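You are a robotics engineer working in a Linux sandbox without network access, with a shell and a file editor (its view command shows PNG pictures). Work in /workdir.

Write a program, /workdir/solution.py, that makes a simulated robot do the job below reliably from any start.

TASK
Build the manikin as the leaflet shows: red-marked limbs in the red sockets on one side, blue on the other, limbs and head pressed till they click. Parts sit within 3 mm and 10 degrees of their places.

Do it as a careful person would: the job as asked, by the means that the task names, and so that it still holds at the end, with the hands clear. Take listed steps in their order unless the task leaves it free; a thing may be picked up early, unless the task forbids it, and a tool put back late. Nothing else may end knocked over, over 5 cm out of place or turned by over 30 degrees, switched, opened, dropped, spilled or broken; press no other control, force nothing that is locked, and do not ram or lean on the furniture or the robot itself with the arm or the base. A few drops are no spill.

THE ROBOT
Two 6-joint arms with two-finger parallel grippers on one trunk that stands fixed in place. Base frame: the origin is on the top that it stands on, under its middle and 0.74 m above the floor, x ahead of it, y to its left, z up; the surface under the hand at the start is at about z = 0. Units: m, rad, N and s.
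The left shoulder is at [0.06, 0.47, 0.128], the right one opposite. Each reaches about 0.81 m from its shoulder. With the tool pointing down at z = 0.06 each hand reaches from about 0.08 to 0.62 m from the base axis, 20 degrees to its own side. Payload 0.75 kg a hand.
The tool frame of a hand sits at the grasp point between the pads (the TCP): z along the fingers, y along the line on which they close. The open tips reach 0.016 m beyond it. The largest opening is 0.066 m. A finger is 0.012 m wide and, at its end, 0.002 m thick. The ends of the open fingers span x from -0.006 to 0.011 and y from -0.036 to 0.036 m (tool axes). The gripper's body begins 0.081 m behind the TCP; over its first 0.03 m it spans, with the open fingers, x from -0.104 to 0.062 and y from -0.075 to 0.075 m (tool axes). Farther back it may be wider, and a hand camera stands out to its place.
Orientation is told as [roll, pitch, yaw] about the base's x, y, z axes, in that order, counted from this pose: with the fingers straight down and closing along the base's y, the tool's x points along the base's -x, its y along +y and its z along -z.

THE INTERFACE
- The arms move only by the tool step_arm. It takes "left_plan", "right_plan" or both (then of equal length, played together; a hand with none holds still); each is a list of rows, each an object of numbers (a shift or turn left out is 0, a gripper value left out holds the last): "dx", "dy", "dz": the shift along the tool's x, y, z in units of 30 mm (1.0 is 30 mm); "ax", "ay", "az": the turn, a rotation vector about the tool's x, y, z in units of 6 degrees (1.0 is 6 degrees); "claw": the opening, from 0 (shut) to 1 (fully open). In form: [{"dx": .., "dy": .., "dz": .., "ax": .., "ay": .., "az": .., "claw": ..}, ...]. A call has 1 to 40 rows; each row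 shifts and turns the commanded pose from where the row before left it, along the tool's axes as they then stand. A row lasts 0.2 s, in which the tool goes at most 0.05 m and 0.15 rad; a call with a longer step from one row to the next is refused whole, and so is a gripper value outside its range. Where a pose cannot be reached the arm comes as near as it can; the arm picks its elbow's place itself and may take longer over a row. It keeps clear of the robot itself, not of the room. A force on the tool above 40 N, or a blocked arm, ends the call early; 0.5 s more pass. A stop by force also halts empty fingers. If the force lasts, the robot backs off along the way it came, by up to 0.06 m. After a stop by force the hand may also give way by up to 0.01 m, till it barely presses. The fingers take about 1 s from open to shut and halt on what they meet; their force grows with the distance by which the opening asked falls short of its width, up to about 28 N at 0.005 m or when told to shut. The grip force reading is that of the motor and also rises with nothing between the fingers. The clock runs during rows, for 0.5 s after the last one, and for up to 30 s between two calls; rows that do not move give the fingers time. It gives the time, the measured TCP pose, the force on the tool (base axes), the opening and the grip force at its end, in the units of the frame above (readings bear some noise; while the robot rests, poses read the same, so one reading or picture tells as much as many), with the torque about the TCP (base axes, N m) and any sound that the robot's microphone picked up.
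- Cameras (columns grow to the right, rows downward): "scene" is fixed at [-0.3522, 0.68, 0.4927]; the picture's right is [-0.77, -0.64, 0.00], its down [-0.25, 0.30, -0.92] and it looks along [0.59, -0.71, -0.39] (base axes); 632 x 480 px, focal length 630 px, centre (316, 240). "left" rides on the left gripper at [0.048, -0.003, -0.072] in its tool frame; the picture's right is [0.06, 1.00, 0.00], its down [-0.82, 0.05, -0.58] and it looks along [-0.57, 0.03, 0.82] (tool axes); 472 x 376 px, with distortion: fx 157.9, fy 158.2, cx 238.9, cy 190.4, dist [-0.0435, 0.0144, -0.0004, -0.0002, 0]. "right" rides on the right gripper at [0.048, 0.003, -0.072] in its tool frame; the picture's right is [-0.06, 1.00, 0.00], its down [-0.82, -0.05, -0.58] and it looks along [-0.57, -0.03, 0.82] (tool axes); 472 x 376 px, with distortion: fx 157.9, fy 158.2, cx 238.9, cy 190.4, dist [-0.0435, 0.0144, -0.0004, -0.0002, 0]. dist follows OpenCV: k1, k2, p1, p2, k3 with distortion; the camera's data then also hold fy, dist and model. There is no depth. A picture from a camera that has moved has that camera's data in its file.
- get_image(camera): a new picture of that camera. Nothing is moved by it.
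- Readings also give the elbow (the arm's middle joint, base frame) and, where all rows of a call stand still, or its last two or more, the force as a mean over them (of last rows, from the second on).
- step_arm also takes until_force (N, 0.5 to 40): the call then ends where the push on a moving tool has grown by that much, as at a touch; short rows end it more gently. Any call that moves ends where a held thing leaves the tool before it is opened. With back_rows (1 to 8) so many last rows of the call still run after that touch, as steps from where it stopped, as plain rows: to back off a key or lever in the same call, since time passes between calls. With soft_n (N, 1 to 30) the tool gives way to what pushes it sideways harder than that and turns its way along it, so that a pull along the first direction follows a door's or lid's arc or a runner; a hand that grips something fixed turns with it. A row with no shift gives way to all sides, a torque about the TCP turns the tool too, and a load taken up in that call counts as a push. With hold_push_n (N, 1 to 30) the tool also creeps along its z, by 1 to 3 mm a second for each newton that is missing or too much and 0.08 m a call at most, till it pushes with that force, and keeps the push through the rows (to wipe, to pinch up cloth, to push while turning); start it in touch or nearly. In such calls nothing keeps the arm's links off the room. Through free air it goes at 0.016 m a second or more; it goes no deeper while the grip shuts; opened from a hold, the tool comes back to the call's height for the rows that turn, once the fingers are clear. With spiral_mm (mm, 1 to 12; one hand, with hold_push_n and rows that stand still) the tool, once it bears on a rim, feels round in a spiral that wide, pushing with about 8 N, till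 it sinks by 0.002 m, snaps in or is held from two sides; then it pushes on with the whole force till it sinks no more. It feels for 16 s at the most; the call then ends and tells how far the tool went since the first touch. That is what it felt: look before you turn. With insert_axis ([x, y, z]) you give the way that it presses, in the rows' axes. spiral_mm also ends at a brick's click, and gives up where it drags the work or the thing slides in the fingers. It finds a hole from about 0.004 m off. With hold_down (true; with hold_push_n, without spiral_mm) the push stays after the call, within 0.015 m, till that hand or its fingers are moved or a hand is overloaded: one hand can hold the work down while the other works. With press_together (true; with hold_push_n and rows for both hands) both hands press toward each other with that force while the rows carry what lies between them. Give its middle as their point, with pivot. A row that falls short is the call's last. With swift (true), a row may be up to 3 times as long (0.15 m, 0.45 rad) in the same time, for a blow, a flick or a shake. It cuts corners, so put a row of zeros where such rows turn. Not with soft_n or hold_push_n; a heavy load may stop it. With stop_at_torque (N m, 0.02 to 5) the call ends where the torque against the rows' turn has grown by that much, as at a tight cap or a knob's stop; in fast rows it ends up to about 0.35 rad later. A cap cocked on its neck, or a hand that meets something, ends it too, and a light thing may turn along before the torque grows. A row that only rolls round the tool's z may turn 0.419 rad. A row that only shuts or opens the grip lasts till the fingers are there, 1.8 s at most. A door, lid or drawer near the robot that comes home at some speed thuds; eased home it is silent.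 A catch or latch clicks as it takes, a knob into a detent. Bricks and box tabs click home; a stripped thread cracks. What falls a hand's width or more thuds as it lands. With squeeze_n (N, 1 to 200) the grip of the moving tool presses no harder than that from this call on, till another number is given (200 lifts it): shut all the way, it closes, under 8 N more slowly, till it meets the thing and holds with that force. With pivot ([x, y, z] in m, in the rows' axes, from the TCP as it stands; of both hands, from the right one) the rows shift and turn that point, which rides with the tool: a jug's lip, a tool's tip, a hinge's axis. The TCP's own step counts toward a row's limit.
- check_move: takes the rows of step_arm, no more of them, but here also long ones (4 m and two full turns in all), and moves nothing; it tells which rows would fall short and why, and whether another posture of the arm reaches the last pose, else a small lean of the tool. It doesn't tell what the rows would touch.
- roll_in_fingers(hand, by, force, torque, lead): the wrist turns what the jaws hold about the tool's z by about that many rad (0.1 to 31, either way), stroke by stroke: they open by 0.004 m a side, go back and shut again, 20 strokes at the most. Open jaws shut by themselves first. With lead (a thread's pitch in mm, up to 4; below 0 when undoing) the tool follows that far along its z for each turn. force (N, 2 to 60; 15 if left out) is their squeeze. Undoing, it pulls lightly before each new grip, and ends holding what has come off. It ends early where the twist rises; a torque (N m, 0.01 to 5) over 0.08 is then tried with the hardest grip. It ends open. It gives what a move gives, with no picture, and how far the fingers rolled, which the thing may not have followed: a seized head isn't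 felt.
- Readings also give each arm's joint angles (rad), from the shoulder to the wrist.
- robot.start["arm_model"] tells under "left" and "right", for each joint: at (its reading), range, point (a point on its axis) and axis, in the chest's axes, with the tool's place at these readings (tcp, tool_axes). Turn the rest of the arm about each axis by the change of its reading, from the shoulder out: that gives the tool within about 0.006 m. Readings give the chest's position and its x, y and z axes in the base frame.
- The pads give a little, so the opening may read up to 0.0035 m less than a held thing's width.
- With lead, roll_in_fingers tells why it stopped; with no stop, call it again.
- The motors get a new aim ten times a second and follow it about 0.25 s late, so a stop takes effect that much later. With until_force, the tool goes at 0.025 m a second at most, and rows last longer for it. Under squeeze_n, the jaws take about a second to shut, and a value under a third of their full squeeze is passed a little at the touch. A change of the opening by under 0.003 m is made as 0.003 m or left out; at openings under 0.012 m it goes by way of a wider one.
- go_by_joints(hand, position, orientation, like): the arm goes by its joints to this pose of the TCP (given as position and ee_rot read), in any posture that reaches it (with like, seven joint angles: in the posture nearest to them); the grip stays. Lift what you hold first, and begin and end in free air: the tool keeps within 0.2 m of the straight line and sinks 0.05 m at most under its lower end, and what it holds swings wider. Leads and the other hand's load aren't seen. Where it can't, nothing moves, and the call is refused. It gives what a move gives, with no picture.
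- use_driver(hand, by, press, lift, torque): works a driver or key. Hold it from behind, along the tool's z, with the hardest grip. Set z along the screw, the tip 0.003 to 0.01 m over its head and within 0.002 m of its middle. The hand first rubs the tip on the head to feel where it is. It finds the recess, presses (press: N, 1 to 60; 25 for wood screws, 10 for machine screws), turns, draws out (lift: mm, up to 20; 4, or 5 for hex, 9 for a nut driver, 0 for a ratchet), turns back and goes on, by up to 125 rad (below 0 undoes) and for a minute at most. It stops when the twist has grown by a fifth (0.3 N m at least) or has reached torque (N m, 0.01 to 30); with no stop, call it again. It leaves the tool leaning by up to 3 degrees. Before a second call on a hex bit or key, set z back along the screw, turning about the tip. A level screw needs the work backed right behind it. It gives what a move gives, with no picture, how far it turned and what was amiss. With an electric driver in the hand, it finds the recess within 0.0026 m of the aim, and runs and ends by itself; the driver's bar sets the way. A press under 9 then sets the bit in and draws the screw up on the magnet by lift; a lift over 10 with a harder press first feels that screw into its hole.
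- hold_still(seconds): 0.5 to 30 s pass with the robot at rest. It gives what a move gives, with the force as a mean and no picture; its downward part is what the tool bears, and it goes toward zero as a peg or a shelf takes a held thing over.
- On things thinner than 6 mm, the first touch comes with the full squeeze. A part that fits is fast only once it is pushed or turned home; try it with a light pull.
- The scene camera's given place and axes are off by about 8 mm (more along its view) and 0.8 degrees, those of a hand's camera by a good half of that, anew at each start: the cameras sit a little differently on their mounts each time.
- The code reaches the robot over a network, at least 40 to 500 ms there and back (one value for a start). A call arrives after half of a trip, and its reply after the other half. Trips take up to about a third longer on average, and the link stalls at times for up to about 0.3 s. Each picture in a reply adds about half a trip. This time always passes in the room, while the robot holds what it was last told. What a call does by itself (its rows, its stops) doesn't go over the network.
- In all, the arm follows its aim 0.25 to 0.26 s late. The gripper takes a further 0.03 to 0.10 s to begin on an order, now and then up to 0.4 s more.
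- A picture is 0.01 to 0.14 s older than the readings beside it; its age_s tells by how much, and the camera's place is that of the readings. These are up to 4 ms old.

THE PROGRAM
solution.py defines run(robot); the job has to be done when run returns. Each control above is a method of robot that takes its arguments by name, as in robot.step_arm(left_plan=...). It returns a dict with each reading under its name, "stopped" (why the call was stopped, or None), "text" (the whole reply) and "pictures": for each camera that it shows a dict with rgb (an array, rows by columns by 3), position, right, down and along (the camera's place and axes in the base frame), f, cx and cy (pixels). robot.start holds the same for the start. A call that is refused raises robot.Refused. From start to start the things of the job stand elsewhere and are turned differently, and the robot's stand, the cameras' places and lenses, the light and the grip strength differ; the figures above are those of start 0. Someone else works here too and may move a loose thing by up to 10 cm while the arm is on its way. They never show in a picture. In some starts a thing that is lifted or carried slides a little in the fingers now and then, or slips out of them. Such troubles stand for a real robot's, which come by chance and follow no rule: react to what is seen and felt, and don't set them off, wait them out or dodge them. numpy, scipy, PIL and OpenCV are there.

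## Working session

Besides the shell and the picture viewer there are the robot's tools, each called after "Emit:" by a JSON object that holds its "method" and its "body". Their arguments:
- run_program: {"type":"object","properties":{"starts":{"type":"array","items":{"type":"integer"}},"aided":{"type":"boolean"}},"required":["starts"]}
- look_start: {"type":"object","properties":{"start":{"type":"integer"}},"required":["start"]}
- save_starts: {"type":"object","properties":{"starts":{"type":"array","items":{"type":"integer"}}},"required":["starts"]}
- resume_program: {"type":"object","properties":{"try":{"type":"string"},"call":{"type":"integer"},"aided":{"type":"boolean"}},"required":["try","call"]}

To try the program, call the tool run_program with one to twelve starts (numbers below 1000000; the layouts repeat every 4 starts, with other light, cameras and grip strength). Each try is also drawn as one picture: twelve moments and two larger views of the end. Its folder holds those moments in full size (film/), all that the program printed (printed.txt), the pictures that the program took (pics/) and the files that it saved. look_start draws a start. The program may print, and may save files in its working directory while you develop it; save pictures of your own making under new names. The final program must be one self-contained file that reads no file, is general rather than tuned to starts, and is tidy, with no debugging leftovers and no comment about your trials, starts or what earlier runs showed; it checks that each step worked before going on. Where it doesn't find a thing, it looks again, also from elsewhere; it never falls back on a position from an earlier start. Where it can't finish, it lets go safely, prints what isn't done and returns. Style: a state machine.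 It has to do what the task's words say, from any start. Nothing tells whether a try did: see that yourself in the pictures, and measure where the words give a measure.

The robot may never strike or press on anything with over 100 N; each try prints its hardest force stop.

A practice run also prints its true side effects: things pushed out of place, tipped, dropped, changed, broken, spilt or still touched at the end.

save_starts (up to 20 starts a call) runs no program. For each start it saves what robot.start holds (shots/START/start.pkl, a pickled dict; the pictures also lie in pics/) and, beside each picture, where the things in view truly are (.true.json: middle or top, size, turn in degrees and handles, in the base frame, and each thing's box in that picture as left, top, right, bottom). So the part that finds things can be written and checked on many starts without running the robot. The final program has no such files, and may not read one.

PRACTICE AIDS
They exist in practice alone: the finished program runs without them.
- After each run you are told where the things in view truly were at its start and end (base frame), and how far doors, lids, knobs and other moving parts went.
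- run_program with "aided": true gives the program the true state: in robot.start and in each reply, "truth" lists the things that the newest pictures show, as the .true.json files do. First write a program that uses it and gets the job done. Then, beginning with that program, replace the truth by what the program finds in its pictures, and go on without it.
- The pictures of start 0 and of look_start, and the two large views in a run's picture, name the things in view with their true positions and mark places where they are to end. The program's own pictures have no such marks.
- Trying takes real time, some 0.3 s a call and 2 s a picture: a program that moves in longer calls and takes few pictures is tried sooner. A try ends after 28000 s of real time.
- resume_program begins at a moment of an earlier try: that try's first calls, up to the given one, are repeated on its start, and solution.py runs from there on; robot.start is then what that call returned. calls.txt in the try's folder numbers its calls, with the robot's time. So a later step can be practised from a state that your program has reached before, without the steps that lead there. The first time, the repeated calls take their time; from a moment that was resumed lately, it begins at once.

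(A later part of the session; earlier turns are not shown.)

View /workdir/runs/033_start55/film.png

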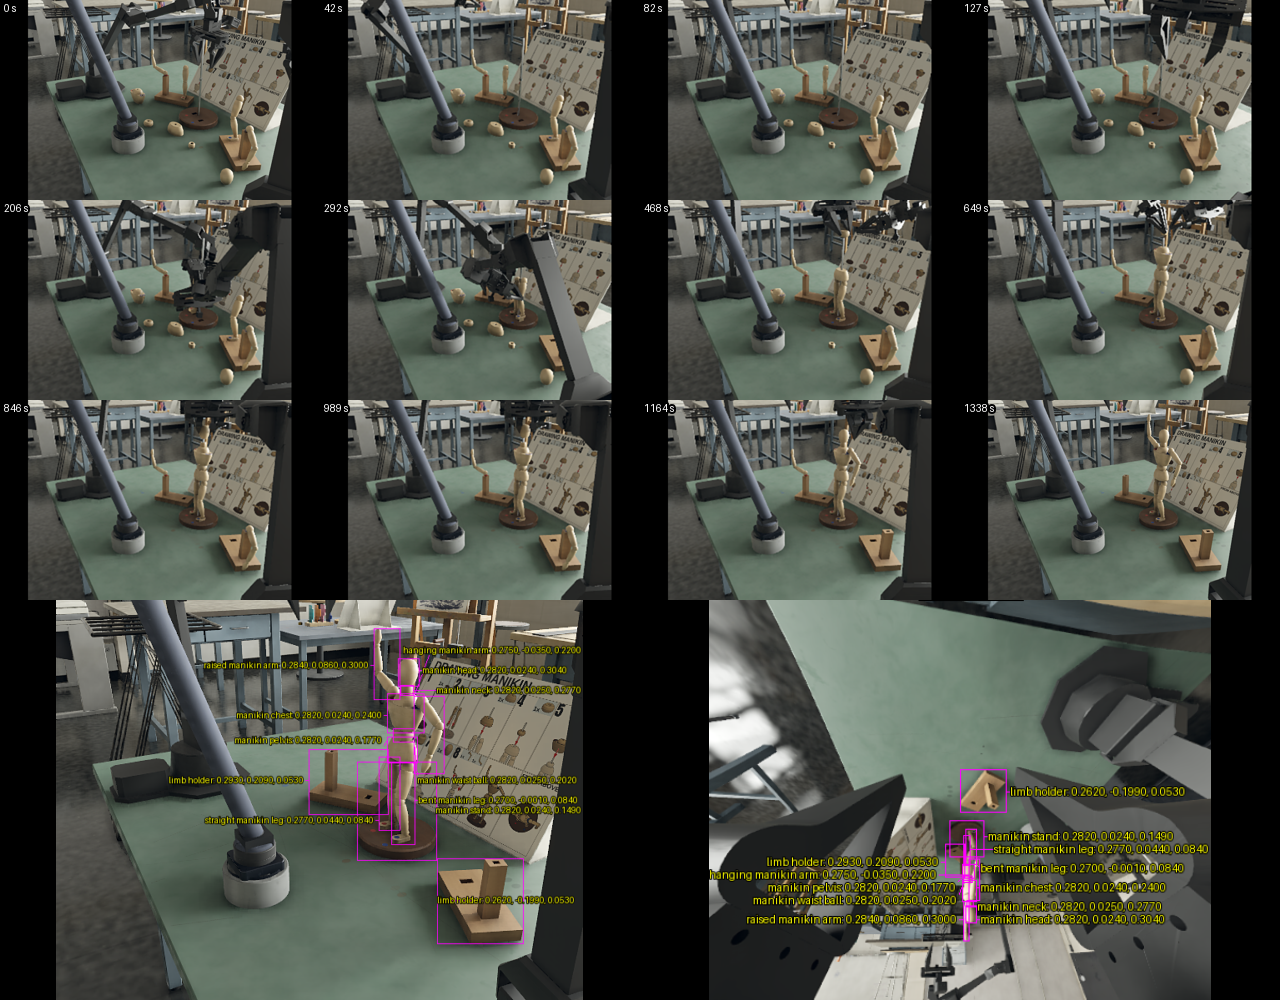

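```bash
cd /workdir && export OMP_NUM_THREADS=1 && cat src/17_models.py && cat dj.py && cat modes.py && cat stub.py
```

```text
# ---------------------------------------------------------------- the shapes of the job, in millimetres
# A part's frame has x towards the manikin's blue side, y towards its back and z up.

def solids(*pieces):
    return [Solid(np.asarray(vertices) / 1000, material) for vertices, material in pieces]


def patch(x, y, z, half_x, half_y):
    return block([(z - 0.1, half_x, half_y), (z + 0.1, half_x, half_y)], (x, y, 0))


def disc(x, y, z, *radii):
    return loft([(z - 0.1, *radii), (z + 0.1, *radii)], (x, y, 0), 18)


def cuboid(x, y, z):
    return [(a, b, c) for a in x for b in y for c in z]


def peg(half_x, half_y, length):
    return block([(0, half_x, half_y), (1 - length, half_x, half_y), (-length, half_x - 1, half_y - 1)])


def foot():
    turns = np.linspace(0, np.pi / 2, 4)
    return [(side * (8.5 - radius + (radius - inset) * np.cos(a)), y + way * (radius - inset) * np.sin(a), z)
            for y, way, radius in ((-13.2, -1, 6.8), (8.4, 1, 5.6)) for side in (-1, 1) for a in turns
            for z, inset in ((0, 1.2), (1.2, 0), (7.5, 0), (8.7, 1.2))]


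def leg_shape(ankle, knee, hip, colour):
    return solids((peg(5.1, 9, 12), "wood"), (foot(), "wood"),
                  (ball(ankle, 6.6), "wood"), (ball(knee, 8.5), "wood"), (ball(hip, 10.9), "wood"),
                  (barrel(ankle, knee, [(0.06, 6), (0.35, 8.5), (0.68, 10.1), (0.92, 8.5)]), "wood"),
                  (barrel(knee, hip, [(0.08, 8.6), (0.35, 10.9), (0.68, 12.7), (0.88, 10.8)]), "wood"),
                  (disc(0, -11.1, 8.8, 4.4), colour))


def arm_shape(shoulder, elbow, wrist, tip, colour):
    return solids((peg(3.3, 3.9, 14.5), "peg"), (loft([(0, 6.9), (4.8, 6.9)], sides=18), colour),
                  (ball(shoulder, 9.5), "wood"), (ball(elbow, 6.4), "wood"), (ball(wrist, 5), "wood"),
                  (barrel(shoulder, elbow, [(0.15, 7.1), (0.38, 8.1), (0.65, 7.3), (0.93, 5.9)]), "wood"),
                  (barrel(elbow, wrist, [(0.07, 5.9), (0.3, 7.3), (0.62, 6.4), (0.94, 4.6)]), "wood"),
                  (barrel(wrist, tip, [(0.1, 4.1), (0.45, 6.9), (1, 3.2)]), "wood"))


def holder_shape(post):
    return solids((block([(0, 75, 35), (20, 75, 35)]), "holder"),
                  (block([(20, 8.8, 11.9), (105, 8.8, 11.9)], (post, 0, 0)), "holder"))


JOINTS = {"red leg": np.array([(0, 5.9, 14.6), (0.4, 2.9, 72.1), (0.7, 3.5, 127.9)]),
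          "blue leg": np.array([(-0.1, 6.2, 15.3), (-4.3, -6.4, 74.5), (-15.7, 12.9, 128.4)]),
          "red arm": np.array([(-2, -0.8, 9.8), (-50.3, -0.3, 30.8), (-60.9, 0.1, 76.7), (-58.6, -0.4, 103.5)]),
          "blue arm": np.array([(8.5, -1.7, 9.6), (52.7, 1.1, -17), (48.9, -10.1, -63.5), (46.2, -17.3, -88.8)])}
SHAPES = {
    "stand": solids((loft([(0, 69.9), (16.5, 69.9), (19.5, 66.9)], sides=48), "base"),
                    (loft([(19.5, 3.2), (154, 3.2)], sides=12), "metal"),
                    (loft([(154, 5.7), (160, 5.7)], sides=18), "metal"),
                    (block([(160, 2.5, 2.5), (295, 2.5, 2.5), (297, 1.2, 1.2)]), "metal"),
                    (patch(-19.4, -4.5, 19.5, 4.8, 8.8), "hole"), (patch(34.1, -12.6, 19.5, 4.8, 8.8), "hole"),
                    (disc(-18.8, -37.7, 19.5, 5), "red"), (disc(33.8, -45.9, 19.5, 5), "blue")),
    "leaflet": solids((cuboid((-210, 210), (-97, 97), [0]) + cuboid((-210, 210), (50, 60), [265]), "paper")),
    "red holder": holder_shape(-40),
    "blue holder": holder_shape(40),
    "red leg": leg_shape(*JOINTS["red leg"], "red"),
    "blue leg": leg_shape(*JOINTS["blue leg"], "blue"),
    "pelvis": solids((loft([(0, 28.1, 18), (4.5, 32.3, 20.2), (17.6, 31, 19.4), (32, 23.8, 14.8)]), "wood"),
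                     (patch(0, 0, 32, 2.5, 2.5), "hole")),
    "waist": solids((loft([(0, 12.8), (4.7, 16.6), (9, 17.3), (13.3, 16.6), (18, 12.8)]), "wood"),
                    (disc(0, 0, 18, 3.3), "hole")),
    "chest": solids((loft([(0, 24.5, 12.2), (16, 33.8, 17.2), (30.5, 40.1, 20.6), (43, 43.4, 21.5)]), "wood"),
                    (loft([(43, 20.8, 20.7), (50, 21, 19.6), (55, 18.1, 16.7), (58, 9.1, 9.8)]), "wood"),
                    (disc(-33.1, 0, 43, 8.8, 11), "red"), (disc(33.1, 0, 43, 8.8, 11), "blue"), (patch(0, 0, 58, 2.5, 2.5), "hole"),
                    (patch(-33.1, 0, 43, 3.3, 4.4), "hole"), (patch(33.1, 0, 43, 3.3, 4.4), "hole")),
    "neck": solids((loft([(0, 8.3), (2.7, 9.9), (12.3, 10.1), (15, 8.8)]), "wood"), (disc(0, 0, 15, 3.3), "hole")),
    "head": solids((loft([(0, 9.6), (4, 12.5), (9, 14.4), (15, 15.7), (22, 16.2), (28, 15.3), (33, 13.4), (37.3, 9.5), (40, 2.6)]),
                    "wood")),
    "red arm": arm_shape(*JOINTS["red arm"], "red"),
    "blue arm": arm_shape(*JOINTS["blue arm"], "blue"),
}

# The hand in its tool frame; a finger as it stands when shut, on the side of +y.
FINGER = solids((cuboid((-0.5, 10), (0.5, 2.5), [16]) + cuboid((-20, 21), (5.5, 22), [-41]), "robot"),
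                (cuboid((-20, 21), (5.5, 22), [-41]) + cuboid((-27, 32), (7, 25), (-52, -62))
                 + cuboid((-20, 23), (7, 25), [-81]), "robot"))
PALM = solids((cuboid((-22, 26), (-75, 75), (-105, -80)), "robot"),
              (cuboid((-38, 31), (-28, 28), (-165, -90)), "robot"),
              (cuboid((-106, -38), (-22, 22), (-140, -84)), "robot"))
HAND_CAMERA = solids((cuboid((26, 62), (-12, 12), (-92, -68)), "robot"))
TRUNK = solids((loft([(0, 48), (55, 48), (110, 38)]), "robot"),
               (barrel((0, 0, 80), (-260, 0, 700), [(0, 24), (1, 24)]), "robot"))


class Thing:
    """Solids that move as one, and where they are believed to be."""

    def __init__(self, name, shape, where=pose(), spacing=0.004):
        self.name, self.solids, self.pose, self.spacing = name, shape, where, spacing

    @property
    def corners(self):
        return np.vstack([solid.vertices for solid in self.solids])

    @property
    def middle(self):
        return (self.corners.min(0) + self.corners.max(0)) / 2

    @property
    def radius(self):
        return norm(self.corners - self.middle).max()

    def at(self, where):
        return Thing(self.name, self.solids, where, self.spacing)

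    def distance(self, points):
        local = apply(inv(self.pose), points)
        return np.min([solid.distance(local) for solid in self.solids], 0)

    def skin(self):
        """Points all over it, in its own frame."""
        return np.vstack([solid.surface(self.spacing) for solid in self.solids])


def joined(thing, others):
    """The thing with the others as parts of it."""
    parts = [Solid(apply(inv(thing.pose) @ other.pose, solid.vertices), solid.material) for other in others for solid in other.solids]
    return Thing(thing.name, thing.solids + parts, thing.pose)


def finger_poses(opening):
    return [pose((0, sign * opening / 2, 0), np.diag([1, sign, 1])) for sign in (1, -1)]


def hand_things(tool, opening):
    return [Thing("finger", FINGER, tool @ T, 0.008) for T in finger_poses(opening)] + [Thing("palm", PALM, tool, 0.012)]
# dev wrapper round Job: logs, truth, checkpoints
from dv import *
import manikin as M, traceback
class Log:
    """robot proxy that counts calls and logs"""
    def __init__(s,robot,start=None,n=0):
        s._r=robot; s.start=start or robot.start; s.n=n; s.Refused=robot.Refused; s.truth={}; s.limit=n+2500; s.last=s.start
    def __getattr__(s,k):
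        f=getattr(s._r,k)
        def g(**kw):
            s.n+=1
            if s.n>s.limit: raise RuntimeError('call limit')
            r=f(**kw)
            for t in r.get('truth') or []:
                n=NAMES.get(t['name'],t['name'])
                if n=='limb holder': n='red holder' if t['centre'][1]>.03 else 'blue holder'
                o=s.truth.get(n); s.truth[n]=t
                if o and n!=getattr(s,'busy',None) and (norm(np.subtract(o['centre'],t['centre']))>.004 or abs(o['tilt']-t['tilt'])>6): print('!!MOVED #%d'%s.n,n,o['centre'],o['yaw'],o['tilt'],'->',t['centre'],t['yaw'],t['tilt'])
            if k!='get_image':
                s.last=r; x=[y for y in news(r) if not y.startswith('stops so far')]; o={a:b for a,b in kw.items() if not a.endswith('_plan') and a!='insert_axis'}
                sd='left' if 'left_plan' in kw else 'right'
                if x or o: print('      #%d t%.0f'%(s.n,r['time']),sd[0],o or '','F',r[sd+'_ft_force'],'w',r[sd+'_gripper_width'],*[y.replace('; the commanded pose is now the measured one','*') for y in x])
            return r
        return g
def f1(x): return np.array2string(np.asarray(x),precision=1,suppress_small=True,separator=' ').replace('  ',' ').replace('[ ','[')
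M.Way.__new__.__defaults__=(None,)
SKIP=('views','arms','things','arm','R','first','state','log','sounds','t0')
FITS_=[None]
_fit=M.fit
def fit_(*a,**k):
    FITS_[0]=_fit(*a,**k); return FITS_[0]
M.fit=fit_
class DJob(Job):
    def __init__(s,robot,resume=None):
        sys.stdout=open('out.txt','w',buffering=1); s.state=''; s.first='begin'; s.log=open('log.pkl','wb')
        if resume:
            ck=pickle.load(open(f'/workdir/runs/{resume[0]}/ck/{resume[1]}.pkl','rb')); s.R=Log(robot,ck['start'],ck['n'])
        else: s.R=Log(robot)
        super().__init__(s.R)
        if resume:
            for a,d in zip(s.arms,ck['arms']): a.rig.correct(d['errors']); a.rig.cast=d['cast']; a.read(ck.get('reply') or d['reply']); a.rest=d.get('rest',a.q); a.sent=d.get('sent'); a.load=d['load'] and s.things[d['load'][0]].at(d['load'][1])
            s.things={n:(s.things.get(n) or UNKNOWN).at(T) for n,T in ck['things'].items()}; s.__dict__.update(ck['misc']); s.sounds+=ck['sounds']; s.R.truth=ck['truth']; s.R.last=ck.get('reply')
            if ck['arm'] is not None: s.arm=s.arms[ck['arm']]
            s.first=ck['state']
        pickle.dump(s.R.start,s.log)
    def save(s,state):
        os.makedirs('ck',exist_ok=True); st=dict(s.R.start); st['pictures']={k:{a:b for a,b in v.items() if a!='rgb'} for k,v in st['pictures'].items()}
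        pickle.dump(dict(start=st,n=s.R.n,state=state,arm=s.arms.index(s.arm) if s.arm else None,sounds=s.sounds,reply={k:v for k,v in s.R.last.items() if k not in('pictures','arm_model')},truth=s.R.truth,
          arms=[dict(errors=a.rig.errors,cast=a.rig.cast,rest=a.rest,sent=a.sent,load=a.load and (a.load.name,a.load.pose)) for a in s.arms],
          things={n:t.pose for n,t in s.things.items()},misc={k:v for k,v in s.__dict__.items() if k not in SKIP}),open(f'ck/{s.R.n}.pkl','wb'))
    def look(s,arm):
        v=super().look(arm); o=s.other(arm); v.tag='%d'%s.R.n
        pickle.dump(dict(tag=v.tag,state=s.state,name=s.name or '',side=arm.side,rgb=v.rgb,q=v.q,opening=v.opening,focal=v.focal,centre=v.centre,dist=v.dist,other=(o.q,o.opening),tools={a.side:T for a,T in v.tools.items()},truth=dict(s.R.truth),scene={t.name:t.pose for t in s.scene()}),s.log); s.log.flush()
        return v
    def noted(s,views):
        pickle.dump(dict(tags=[v.tag for v in views],then=[v.then for v in views],scene={t.name:t.pose for t in s.scene()},errors=[a.rig.errors for a in s.arms],casts=[a.rig.cast for a in s.arms]),s.log); s.log.flush()
    def tru(s,name,T):
        t=s.R.truth.get(name)
        if not t or name not in SHAPES: return ''
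        P=np.vstack([x.vertices for x in SHAPES[name]]); c=apply(T,(P.min(0)+P.max(0))/2)
        return 'vs truth %s yaw %.0f tilt %.1f/%d'%(f1(1000*(c-t['centre'])),wrap(bearing(T[:3,0])-t['yaw']*DEG)/DEG,tilt_of(T)/DEG,t['tilt'])
    def refit(s,views,spreads,*a,**k):
        T={t.name:t.pose for t in s.scene()}; r=super().refit(views,spreads,*a,**k); s.noted(views)
        for n,f in zip(spreads,FITS_[0]): print('   fit',n,','.join(v.tag for v in views),'%.2f/%d'%f[1:],f1(mm(gap(f.pose,T[n]))),s.tru(n,f.pose))
        return r
    def locate(s,views):
        r=super().locate(views); s.noted(views)
        for n in s.standing(): print('   found',n,s.tru(n,s.things[n].pose))
        return r
    def locate_fallen(s,name,views):
        r=super().locate_fallen(name,views); s.noted(views); print('   fallen',name,r,len(views),f1(1000*s.things[name].pose[:3,3]),s.tru(name,s.things[name].pose)); return r
    def askew(s,*a):
        r=super().askew(*a); print('   askew %.1f truth %d'%(r/DEG,s.R.truth['chest']['yaw']-s.R.truth['stand']['yaw']) if s.R.truth else ''); return r
    def rising(s,*a):
        r=super().rising(*a); print('   rising',a[0].name,'%.2f'%r); return r
    def recover(s,e):
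        print('TROUBLE #%d'%s.R.n,s.state,s.name,e)
        for a in s.arms: s.look(a)
        s.R.get_image(camera='scene'); print('  truth',s.R.truth.get(s.name))
        return super().recover(e) if s.setbacks<s.patience else None
    def play(s,state=None,until=None,patience=0):
        state=getattr(s,state or s.first); t0=time.time(); s.patience=patience; SKIP_=SKIP
        while state:
            s.R.busy=next((x.load.name for x in s.arms if x.load),None) or (s.name if state.__name__ in('take','take_over','check','push','regrasp') else None)
            s.state=state.__name__; s.save(s.state); a=s.arm; x=''
            if a and a.load and s.state in('insert','press','release'): x='off '+f1(mm(gap(inv(s.place_of(s.name)@s.turn)@a.tool@a.load.pose,pose())))
            if s.state=='reach': G=s.grasp.tool; x='%s %s h%.0f t%.0f m%.1f q%s'%(a.side,'final' if s.grasp.final else 'spare %s'%f1(1000*G[:3,3]),bearing(-G[:3,0]+G[:3,2])/DEG,np.arccos(min(1,-G[2,2]))/DEG,s.way.merit*1e3,f1(s.way.postures[0]))
            print('#%d'%s.R.n,s.state,s.name or '','t%.0f real%.0f'%(s.R.last['time'],time.time()-t0),'w%.1f'%(a.opening*1e3) if a else '',x)
            if until and until(s): break
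            try: state=state()
            except Trouble as e: state=s.recover(e)
            except Exception: print('CRASH',traceback.format_exc()); break
        print('END',s.built,s.faults)
_settle=Arm.settle
def settle(a,T,*x,**k):
    n=a.link.robot.n; r=_settle(a,T,*x,**k); print('    settle',a.link.robot.n-n,f1(mm(gap(a.tool,T)))); return r
Arm.settle=settle
_move=dj_move=Arm.move
def move(a,T,*x,**k):
    r=_move(a,T,*x,**k); e=mm(gap(a.tool,T))
    if sys._getframe(1).f_code.co_name!='settle': print('    move #%d'%a.link.robot.n,a.side[0],f1(e),'F',f1(a.force),'w%.1f'%(a.opening*1e3),'' if r else 'FAILED')
    return r
Arm.move=move
_lean=dj_lean=Arm.lean
def lean(a,q,p,f):
    r=_lean(a,q,p,f); print('    lean #%d'%a.link.robot.n,f,f1(mm(gap(a.tool,a.rig.tool(q)))),'F',f1(a.force),'w%.1f'%(a.opening*1e3)); return r
Arm.lean=lean
def load(run,tags=None):
    """views of a run, with .things"""
    f=open(f'/workdir/runs/{run}/log.pkl','rb'); start=pickle.load(f); L={}; rigs={k:Rig(start,k) for k in SIDES}
    while True:
        try: e=pickle.load(f)
        except Exception: break
        if 'tag' in e:
            if tags is None or int(e['tag']) in tags: L[e['tag']]=e
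        else:
            for t,th in zip(e['tags'],e.get('then') or [{}]*99):
                if t in L: L[t]['scene']={n:th.get(n,pose())@T for n,T in e['scene'].items()}
            for k,er,c in zip(SIDES,e['errors'],e['casts']): rigs[k].correct(er); rigs[k].cast=c
    V={}
    for e in L.values():
        rig=rigs[e['side']]; T=rig.chain.forward(e['q'])[0]@rig.told_mount
        v=View(dict(rgb=e['rgb'],f=e['focal'][0],fy=e['focal'][1],cx=e['centre'][0]+.5,cy=e['centre'][1]+.5,dist=e['dist'],position=T[:3,3],right=T[:3,0],down=T[:3,1],along=T[:3,2]),rig,e['q'],e['opening'])
        v.tag=e['tag']; v.e=e; v.other_arm=arm_things(rigs['left' if e['side']=='right' else 'right'],*e['other'])
        v.things={n:Thing(n,SHAPES[n],T) for n,T in e['scene'].items() if n in SHAPES}; V[int(v.tag)]=v
    return V
def show(run,tags=None,cols=4,k=1,lines=True,pick=None):
    from mod import tile
    V=load(run,tags); ims=[]
    for t,v in V.items():
        if (pick and not pick(v.e)): continue
        im=cv2.resize(v.rgb[...,::-1],None,fx=k,fy=k,interpolation=cv2.INTER_CUBIC); th=list(v.things.values())
        for x in th if lines else []:
            p,_,_=visible_outline(v,x,th,4/k)
            for a in v.project(apply(x.pose,p)): cv2.circle(im,tuple(int(round(b)) for b in (a+.5)*k-.5),0 if k<2 else 1,(255,0,255),-1)
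        im=np.ascontiguousarray(im[::-1,::-1]); cv2.putText(im,'%d %s %s %s'%(t,v.e['side'][0],v.e['state'],v.e['name']),(2,14),0,.5,(0,255,255),1); ims.append(im)
    tile(ims,cols)
# test modes on top of DJob: forced handovers, forced drops
from dj import *
START=lambda:int(os.getcwd().split('start')[-1])
class Hand(DJob):
    which=('red leg','blue leg','blue arm','red arm')
    def tiers(s,arm):
        t=super().tiers(arm)
        return islice(t,1,None) if s.name in s.which and not s.hands() and not s.tried and sys._getframe(1).f_code.co_name=='choose' else t
class Obl(DJob):
    def tiers(s,arm):
        t=super().tiers(arm)
        if s.part.holder or s.hands() or s.tried or sys._getframe(1).f_code.co_name!='choose': return t
        T=list(t)[-1]; O=[g for g in T if g.cost>.003]
        return iter([O if s.name in('pelvis','chest') else T,T])
class Drop(DJob):
    def plan(s,names):
        s.todo=list(names); s.rng=np.random.default_rng(START()); s.R.limit=6000; M.SETBACKS=25; return s
    def carry(s):
        if s.name not in s.todo: return super().carry()
        s.todo.remove(s.name); arm=s.hands()[s.name]
        if s.rng.random()<.6:
            turn,way=s.way_to_place(Room(arm.rig,s.scene(s.name)),Grasp(inv(arm.load.pose),s.held.width),-.002)
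            if way.postures is not None:
                s.park(s.other(arm)); room=s.room(arm); c=room.route(room.porch(arm.q),room.porch(way.postures[0]))
                if c:
                    path=arm.legs([arm.q,c[0]],.012)+arm.legs(c,.035); arm.follow(path[:int(len(path)*s.rng.uniform(.1,.6))+1])
        print('DROP',s.name,'from',f1(1000*s.thing(s.name).pose[:3,3])); arm.load=None; arm.grip(s.held.width+.015); arm.send([{}]*3); arm.grip(0)
        raise Trouble('dropped')
def go(robot,table):
    m=table.get(START(),None)
    if m is None: DJob(robot).play(patience=5)
    elif m=='obl': Obl(robot).play(patience=6)
    elif m=='hand': Hand(robot).play(patience=5)
    else: Drop(robot).plan(m).play(patience=12)
class Soft(DJob):
    def __init__(s,*a,**k):
        super().__init__(*a,**k)
        for n in('red leg','blue leg'): PARTS[n].firm=4
def legs(robot): Soft(robot).play(patience=3,until=lambda s:len(s.checked)==2)
import sys
a=sys.argv[1] if len(sys.argv)>1 else "go(robot,{})"
open('/workdir/solution.py','w').write("import sys; sys.path.insert(0,'/workdir')\nfrom modes import *\ndef run(robot): "+a+"\n")
```

```bash
cd /workdir && cat src/50_shop.py && cat src/25_fit.py
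```

```text
# ---------------------------------------------------------------- what is known, and the moves that rely on it

SEARCH_ORDER = ("leaflet", "stand", "red holder", "blue holder", "chest", "pelvis", "waist", "head", "neck",
                "red leg", "blue leg", "red arm", "blue arm")


class Shop:
    """The two arms and the things around them."""

    def __init__(self, robot):
        link = Link(robot)
        self.arms, self.sounds = link.arms, link.sounds
        self.things = {name: Thing(name, shape, pose(-UP), 0.012 if name == "leaflet" else 0.004) for name, shape in SHAPES.items()}
        self.things["trunk"] = Thing("trunk", TRUNK, pose(), 0.012)
        self.built, self.stowed = [], list(STOWED)
        self.upset = set()      # parts that may no longer stand upright
        for name, where in STOWED.items():
            self.things[name].pose = self.things[PARTS[name].holder].pose @ where

    def other(self, arm):
        return self.arms[1 - self.arms.index(arm)]

    def hands(self):
        return {arm.load.name: arm for arm in self.arms if arm.load}

    def standing(self):
        """The names of what stands on the table by itself."""
        return [name for name in SEARCH_ORDER if name not in [*self.built, *self.stowed, *self.hands()]]

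    def thing(self, name):
        """A thing where it now is, which may be in a hand."""
        arm = self.hands().get(name)
        return arm.load.at(arm.tool @ arm.load.pose) if arm else self.things[name]

    def scene(self, *left_out):
        return [self.thing(name) for name in self.things if name not in left_out]

    def obstacles(self, arm):
        other = self.other(arm)
        return self.scene(arm.load and arm.load.name) + arm_things(other.rig, other.q, other.opening)

    def room(self, arm, more=()):
        return Room(arm.rig, [*self.obstacles(arm), *more]).having(arm.opening, arm.load)

    def borne(self, name):
        """The names of the parts that stand on a thing."""
        return ([part for part in self.built if name in ("stand", PARTS[part].host)]
                + [limb for limb in self.stowed if PARTS[limb].holder == name])

    def laden(self, name, apart=()):
        """A thing together with what it bears, but for parts that are taken apart with what these bear."""
        left_out = [part for other in self.borne(name) if other in apart for part in [other, *self.borne(other)]]
        return joined(self.things[name], [self.things[part] for part in self.borne(name) if part not in left_out])

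    def put(self, name, where):
        """Notes a thing's pose; what it bears goes with it."""
        change = where @ inv(self.things[name].pose)
        for part in self.borne(name):
            self.things[part].pose = change @ self.things[part].pose
        self.things[name].pose = where

    def place_of(self, name):
        return self.things[PARTS[name].host].pose @ PARTS[name].place

    def look(self, arm):
        view, other = arm.look(), self.other(arm)
        view.other_arm = arm_things(other.rig, other.q, other.opening)
        view.tools = {arm: view.tool, other: other.tool}
        return view

    def locate(self, views):
        """Finds anew all that stands upright on the table; gives the names of what doesn't."""
        field, missing = Field(views), []
        for name in self.standing():
            before = self.things[name].pose
            self.put(name, pose())
            found = None if name in self.upset else field.find(self.laden(name), before)
            if found and found.score > FOUND:
                self.put(name, found.pose)
                field.claim(self.laden(name))
            else:
                self.put(name, pose(-UP))
                missing.append(name)
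        return missing

    def locate_fallen(self, name, views):
        """Notes where a part most likely lies; tells whether it surely is there."""
        holder = PARTS[name].holder
        seats = [self.place_of(name)] + ([self.things[holder].pose @ STOWED[name]] if holder else [])
        found = Field(views, self.scene(name, "unknown")).find_fallen(self.things[name].at(pose()), seats)
        self.things[name].pose = found.pose
        return found.score > FOUND

    def refit(self, views, spreads, wide=None, focus=None):
        """Corrects the poses of the named things, which may be in a hand; gives the names of those that don't fit.

        The first of them is searched for within the wide spread, if there is one.
        """
        guesses, hands = [], self.hands()
        for view in views:
            view.then = {name: view.tools[arm] @ inv(arm.tool) for name, arm in hands.items()}
        for name, spread in spreads.items():
            if name in hands:
                guesses.append((self.thing(name), spread, inv(hands[name].load.pose)[:3, 3]))
            else:
                guesses.append((self.laden(name, spreads), spread, np.zeros(3)))
        scene = self.scene(*spreads, *(part for name in spreads for part in self.borne(name)))
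        if wide is not None:
            first, others = guesses[0][0], scene + [guess[0] for guess in guesses[1:]]
            found = search(guesses[0], views, others, wide)
            if first.name in hands and found.score < FOUND:
                swung = find_swung(guesses[0], views, others, hands[first.name].tool)
                found = swung if swung.score > max(found.score + 0.05, FOUND) else found
            guesses[0] = (first.at(found.pose), *guesses[0][1:])
        fits = dict(zip(spreads, fit(guesses, views, scene, focus=focus)))
        for name in (name for name in SEARCH_ORDER if name in fits and fits[name].score > FITS):
            if name in hands:
                hands[name].load.pose = inv(hands[name].tool) @ fits[name].pose
            else:
                self.put(name, fits[name].pose)
        return [name for name in fits if fits[name].score <= FITS]

    def watch(self):
        """Looks whether all things still stand where they stood."""
        views = [self.look(arm) for arm in self.arms]
        for name in self.standing():
            if name not in {"leaflet", *self.upset} and any(has_moved(self.things[name], view, self.scene(name)) for view in views):
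                raise Trouble(f"the {name} has been moved")

    def travel(self, arm, q, watchful=False):
        """Takes the arm to these joint readings on a free way; tells whether it got there."""
        goal = arm.rig.tool(q)
        for _ in range(3):
            room = self.room(arm)
            corners = (room.low_route if arm.load else room.route)(room.porch(arm.q), room.porch(q))
            if corners is None:
                return False
            path = arm.legs([arm.q, corners[0]], 0.012) + arm.legs(corners, 0.035) + arm.legs([corners[-1], q], 0.012)
            near = next((i for i, step in enumerate(path) if norm((arm.rig.tool(step) - goal)[:3, 3]) < 0.15), 0)
            for piece, last in ((path[:near], False), (path[near:], True)) if watchful and near else [(path, True)]:
                if watchful:
                    self.watch()
                if not arm.follow(piece, touching=not last):
                    break
            if arm.stopped:
                raise Trouble(f"the {arm.side} arm has met something")
            if norm(gap(goal, arm.tool) * (1, 1, 1, 0.2, 0.2, 0.2)) < 0.02 and np.abs(arm.q - q).max() < 0.2:
                return True
        return False

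    def rise(self, arm):
        """Lifts the hand straight out of the things, leaning it towards its shoulder as far as the reach demands."""
        tool = arm.tool
        axis = np.cross(unit((tool[:3, 3] - arm.chain.points[1]) * FLAT), UP)
        for lean in np.arange(0, 61, 10) * DEG if tool[2, 3] < 0.335 else []:
            path = arm.line(nudged(tool, np.r_[0, 0, 0.345 - tool[2, 3], axis * lean]), 0.02)
            if path is not None:
                arm.follow(path)
                break

    def park(self, arm):
        q = arm.rig.postures(outlook(arm.rig, *ASIDE))[0]
        if np.abs(arm.q - q).max() > 0.15 and not self.travel(arm, q):
            raise Trouble(f"the {arm.side} arm finds no way aside")

    def bring(self, arm, q):
        """Travels watchfully, with the other arm out of the way unless it holds something out."""
        if not self.other(arm).load:
            self.park(self.other(arm))
        return self.travel(arm, q, watchful=True)

    def open(self, arm, opening):
        """Sets the empty fingers, where there is room for that."""
        if abs(arm.opening - opening) > 0.003:
            room = self.room(arm)
            if min(room.having(width).clearance(arm.q) for width in np.linspace(arm.opening, opening, 5)) < 0.004:
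                self.travel(arm, room.porch(arm.q))
                if room.having(opening).clearance(arm.q) < 0.004:
                    self.park(arm)
            arm.grip(opening)

    def tour(self, arm, jitter):
        """Views from all the outlooks."""
        views = []
        self.open(arm, FULL_OPENING)
        for place in OUTLOOKS + jitter * np.array([0.03, 0.03, 0, 15, 8, 15]):
            if any(self.travel(arm, q) for q in arm.rig.postures(outlook(arm.rig, *place))[:1]):
                arm.send([{}])
                views.append(self.look(arm))
        self.park(arm)
        return views

    def spy(self, arm, target, elevations, eyes=(), keep_clear=()):
        """Up to two close views of a point, from directions that cross."""
        self.open(arm, FULL_OPENING)
        points, views = target + loft([(0, 0.005)], sides=6), []
        for _ in range(2):
            options = viewpoints(arm, self.room(arm, keep_clear), points, self.obstacles(arm), (0.115, 0.15, 0.2), elevations,
                                 [view.pose[:3, 3] for view in views] or eyes)
            if any(self.travel(arm, q) for q in islice(options, 4)):
                arm.send([{}])
                views.append(self.look(arm))
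        return views


# ---------------------------------------------------------------- fitting shapes to pictures

# Colour of each material as log(red / green) and log(green / blue), then the spread of each.
COLOURS = {"wood": (0.14, 0.27, 0.11, 0.15), "peg": (0.14, 0.27, 0.11, 0.15), "holder": (0.27, 0.34, 0.15, 0.18),
           "base": (0.29, 0.21, 0.15, 0.14), "metal": (0.01, 0.05, 0.1, 0.1), "paper": (0.08, 0.14, 0.09, 0.12)}
TABLE_COLOUR = (-0.10, 0.15)
VIEW_SPREAD = np.r_[[0.0007] * 3, [0.12 * DEG] * 3]       # how well a camera's pose is known
Fit = namedtuple("Fit", "pose score count")
FITS = 0.15     # the share of an outline that lies on edges if the thing is there


def spread_of(shift, height, lean, turn):
    """A pose's uncertainty, from millimetres sideways and up, and degrees of lean and turn."""
    return np.r_[np.array([shift, shift, height]) / 1000, np.array([lean, lean, turn]) * DEG]


def tints(view):
    """For each pixel its red value, and its log(red / green) and log(green / blue) without the camera's cast."""
    rgb = cv2.GaussianBlur(view.rgb.astype(np.float32), (0, 0), 0.6)
    return rgb[..., 0], *np.moveaxis(-np.diff(np.log(rgb + 10)) - view.rig.cast.astype(np.float32), -1, 0)


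def likeness(view, material):
    """For each pixel, from 0 to 1, how much it looks like the material."""
    if material not in view.maps:
        red, a, b = tints(view)
        if material in COLOURS:
            a0, b0, sa, sb = COLOURS[material]
            rich = np.clip(np.minimum((330 - red) / 200, red / 60), 0.3, 1)       # colours pale in glare and in the dark
            like = np.exp(-0.25 * ((((a - rich * a0) / sa) ** 2 + ((b - rich * b0) / sb) ** 2) / (0.3 + 0.7 * rich) ** 2) ** 2)
        else:
            like = {"red": 2.5 * (a - b - 0.1), "blue": 0.4 - 2 * (a + b), "hole": 0.9 * (4.9 - np.log(red + 10)),
                    "table": (a < -0.04) & (b > 0.04) & (red > 35) & (red < 215)}[material]
        view.maps[material] = np.clip(like, 0, 1).astype(np.float32)
    return view.maps[material]


def sample(image, pixels):
    pixels = np.asarray(pixels, np.float32)
    return cv2.remap(image, pixels[..., 0], pixels[..., 1], cv2.INTER_LINEAR, borderMode=cv2.BORDER_REPLICATE)


def visible_outline(view, thing, scene, spacing=2.5):
    """The outline that should show in the view: points and normals in the thing's frame, and solid numbers."""
    pixel = 1 / view.focal[0]
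    eye = apply(inv(thing.pose), view.pose[:3, 3])
    pieces = [solid.outline(eye, spacing * pixel) for solid in thing.solids]
    points, normals = (np.vstack(column) for column in zip(*pieces))
    index = np.concatenate([np.full(len(piece[0]), i) for i, piece in enumerate(pieces)])
    keep = view.contains(apply(thing.pose, points)) & (thing.distance(apply(thing.pose, points)) > -0.0004)
    points, normals, index = points[keep], normals[keep], index[keep]
    materials = np.array([solid.material for solid in thing.solids])[index]
    depth, rays = norm(points - eye), unit(points - eye)
    keep = np.ones(len(points), bool)
    for other in scene + view.fingers + view.other_arm:
        T = inv(other.pose) @ thing.pose
        origin = apply(T, eye)
        beside, within = (unit(rays + k * pixel * normals) @ T[:3, :3].T for k in (1.5, -1.5))
        for i, solid in enumerate(other.solids):
            live = keep & ~((index == i) & (other is thing))
            run = solid.entry(origin, beside[live])
            hidden = np.where(materials[live] == solid.material, np.isfinite(run), run < depth[live] - 0.004)
            keep[live] = ~hidden & (solid.entry(origin, within[live]) > depth[live] - 0.004)
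    return points[keep], normals[keep], index[keep]


def find_edges(view, points, normals, materials, reach):
    """Edges along the normal of each outline point: its pixel and normal, their offsets and merits."""
    pixels = view.project(points)
    local = view.project(points + 1e-4 * np.cross(normals, unit(points - view.pose[:3, 3]))) - pixels
    along = unit(local)
    across = along[:, ::-1] * (1, -1)
    across *= np.sign(((view.project(points + 1e-4 * normals) - pixels) * across).sum(1))[:, None]
    steps = np.arange(-reach - 2, reach + 2.1, 0.5)
    line = pixels[:, None] + steps[:, None] * across[:, None]
    strips = [sample(view.colour, line + k * along[:, None]) for k in (-1, 0, 1)]
    colour = sum(strips) / 3
    slope = norm(colour[:, 2:] - colour[:, :-2]) / (colour[:, 1:-1, 0] + 25)
    skew = (norm(strips[2] - strips[0]) / (colour[..., 0] + 25))[:, 4:-4]
    like = np.empty(line.shape[:2], np.float32)
    for material in set(materials):
        like[materials == material] = sample(likeness(view, material), line[materials == material])
    before, here, after = slope[:, 2:-4], slope[:, 3:-3], slope[:, 4:-2]
    inside, outside = np.maximum(like[:, :-8], like[:, 2:-6]), like[:, 8:]
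    merit = ((here >= before) & (here > after)) * here / (here + 0.08) * np.clip(inside - 0.7 * outside, 0, 1)
    merit /= 1 + (1.5 * skew / (here + 1e-6)) ** 2
    merit *= 0.6 / (merit.max(1, keepdims=True) + 0.1)      # a faint edge counts if it has no rival
    offsets = steps[4:-4] + 0.25 * np.clip((after - before) / np.maximum(2 * here - before - after, 1e-6), -1, 1)
    return pixels, across, offsets, merit


def pick_edges(offsets, merit, moved, width):
    """The likeliest edge of each line once the outline has moved: its distance and weight."""
    distance = offsets - moved[:, None]
    vote = merit * np.exp(-0.5 * (distance / width) ** 2)
    rows, best = np.arange(len(vote)), vote.argmax(1)
    return distance[rows, best], vote[rows, best]


def outline_lines(view, thing, scene, reach):
    """For the thing's outline in a view: how each point moves with the thing, and the edges across it."""
    points, normals, index = visible_outline(view, thing, scene)
    if len(points) < 4:
        return None
    points, normals = apply(thing.pose, points), normals @ thing.pose[:3, :3].T
    materials = np.array([solid.material for solid in thing.solids])[index]
    pixels, across, offsets, merit = find_edges(view, points, normals, materials, reach)
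    slope = np.stack([((view.project(points + 1e-6 * e) - pixels) * across).sum(1) * 1e6 for e in np.eye(3)], 1)
    return points, slope, offsets, merit


def fit(guesses, views, scene, widths=(3, 1.5, 1, 0.8), focus=None):
    """Lays the outlines of things on their edges, while each view may give a little.

    A guess is a thing, the spread of its pose, and the point (in its frame) about which it may turn.
    The outline near the focus counts most.
    Gives for each its new pose, the share of its outline that lies on edges, and that outline's number of points.
    """
    things, views = [guess[0].at(guess[0].pose) for guess in guesses], [copy(view) for view in views]
    spread = np.concatenate([guess[1] for guess in guesses] + [VIEW_SPREAD] * len(views))
    drift = np.zeros(len(spread))
    for turn, width in enumerate(widths):
        reach, columns = int(3 * width + 7) if turn == 0 else 6, []
        pivots = [apply(thing.pose, guess[2]) for thing, guess in zip(things, guesses)]
        for i, (k, view) in product(range(len(things)), enumerate(views, len(things))):
            shown = [thing.at(view.then.get(thing.name, pose()) @ thing.pose) for thing in things]
            lines = outline_lines(view, shown[i], scene + shown, reach)
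            if lines:
                points, slope = lines[:2]
                J = np.zeros((len(points), len(spread)))
                J[:, 6 * i:6 * i + 6] = np.c_[slope, np.cross(points - pivots[i], slope)]
                J[:, 6 * k:6 * k + 6] = -np.c_[slope, np.cross(points - view.pose[:3, 3], slope)]
                stress = np.ones(len(J)) if focus is None else 0.5 + 3 * np.exp(-(norm(points - focus) / 0.016) ** 2)
                columns.append((J, *lines[2:], stress, np.full(len(J), i)))
        if not columns:
            return [Fit(guess[0].pose, 0.0, 0) for guess in guesses]
        J, offsets, merit, stress, owner = (np.concatenate(column) for column in zip(*columns))
        step = np.zeros(len(spread))
        if turn == 0:
            for i in set(owner):
                own = slice(6 * i, 6 * i + 6)
                step[own] = best_guess(J[owner == i, own], merit[owner == i], spread[own], reach)
            width = width / 1.5
        for _ in range(5):
            distance, weight = pick_edges(offsets, merit, J @ step, width)
            weight = weight * stress
            step = step + np.linalg.solve((J.T * weight) @ J + np.diag(spread ** -2.0),
                                          J.T @ (weight * distance) - (drift + step) / spread ** 2)
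        drift += step
        for body, pivot, change in zip(things + views, pivots + [view.pose[:3, 3] for view in views], step.reshape(-1, 6)):
            body.pose = nudged(pose(pivot), change) @ pose(-pivot) @ body.pose
    votes = pick_edges(offsets, merit, J @ step, 1.0)[1]
    return [Fit(thing.pose, votes[owner == i].sum() / (np.sum(owner == i) + 5), np.sum(owner == i)) for i, thing in enumerate(things)]


def search(guess, views, scene, wide):
    """Fits one thing from many first poses within a wide spread, and gives the best fit."""
    thing, spread, pivot = guess
    pivot, fits = pose(apply(thing.pose, pivot)), []
    for step in [np.zeros(6)] + [sign * 1.3 * axis for axis in np.diag(wide)[wide > spread] for sign in (1, -1)]:
        start = thing.at(nudged(pivot, step) @ inv(pivot) @ thing.pose)
        fits.append(fit([(start, *guess[1:])], views, scene, (3, 2, 1))[0])
    return max(fits, key=lambda found: found.score - 0.004 * np.sum((gap(found.pose @ inv(thing.pose) @ pivot, pivot) / wide) ** 2))


def find_swung(guess, views, scene, tool):
    """The best fit of a held thing that may have swung any way about the line between the pads."""
    thing, _, pivot = guess
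    pads = tool @ pose((0.004, 0, 0.009))
    poses = [pads @ pose(rotation=rot((0, angle, 0))) @ inv(pads) @ thing.pose for angle in np.arange(10, 360, 10) * DEG]
    return max((fit([(thing.at(where), spread_of(2, 2, 5, 5), pivot)], views, scene, (3, 2, 1))[0] for where in poses),
               key=lambda found: found.score)


def best_guess(J, merit, spread, reach):
    """Of many random steps within the spread, the one that puts most of the outline near edges."""
    some = slice(None, None, max(1, len(J) // 400))
    steps = np.random.default_rng(0).normal(size=(1500, 6)) * np.linspace(0, 1.3, 1500)[:, None]
    places = np.arange(merit.shape[1])
    votes = (merit[some, :, None] * np.exp(-0.5 * ((places[:, None] - places) / 3) ** 2)).max(1)
    columns = np.round(2 * ((steps * spread) @ J[some].T + reach)).astype(int) + 1
    gains = np.pad(votes, ((0, 0), (1, 1)))[np.arange(len(votes)), np.clip(columns, 0, len(places) + 1)].mean(1)
    return steps[np.argmax(gains - 0.002 * (steps ** 2).sum(1))] * spread
```

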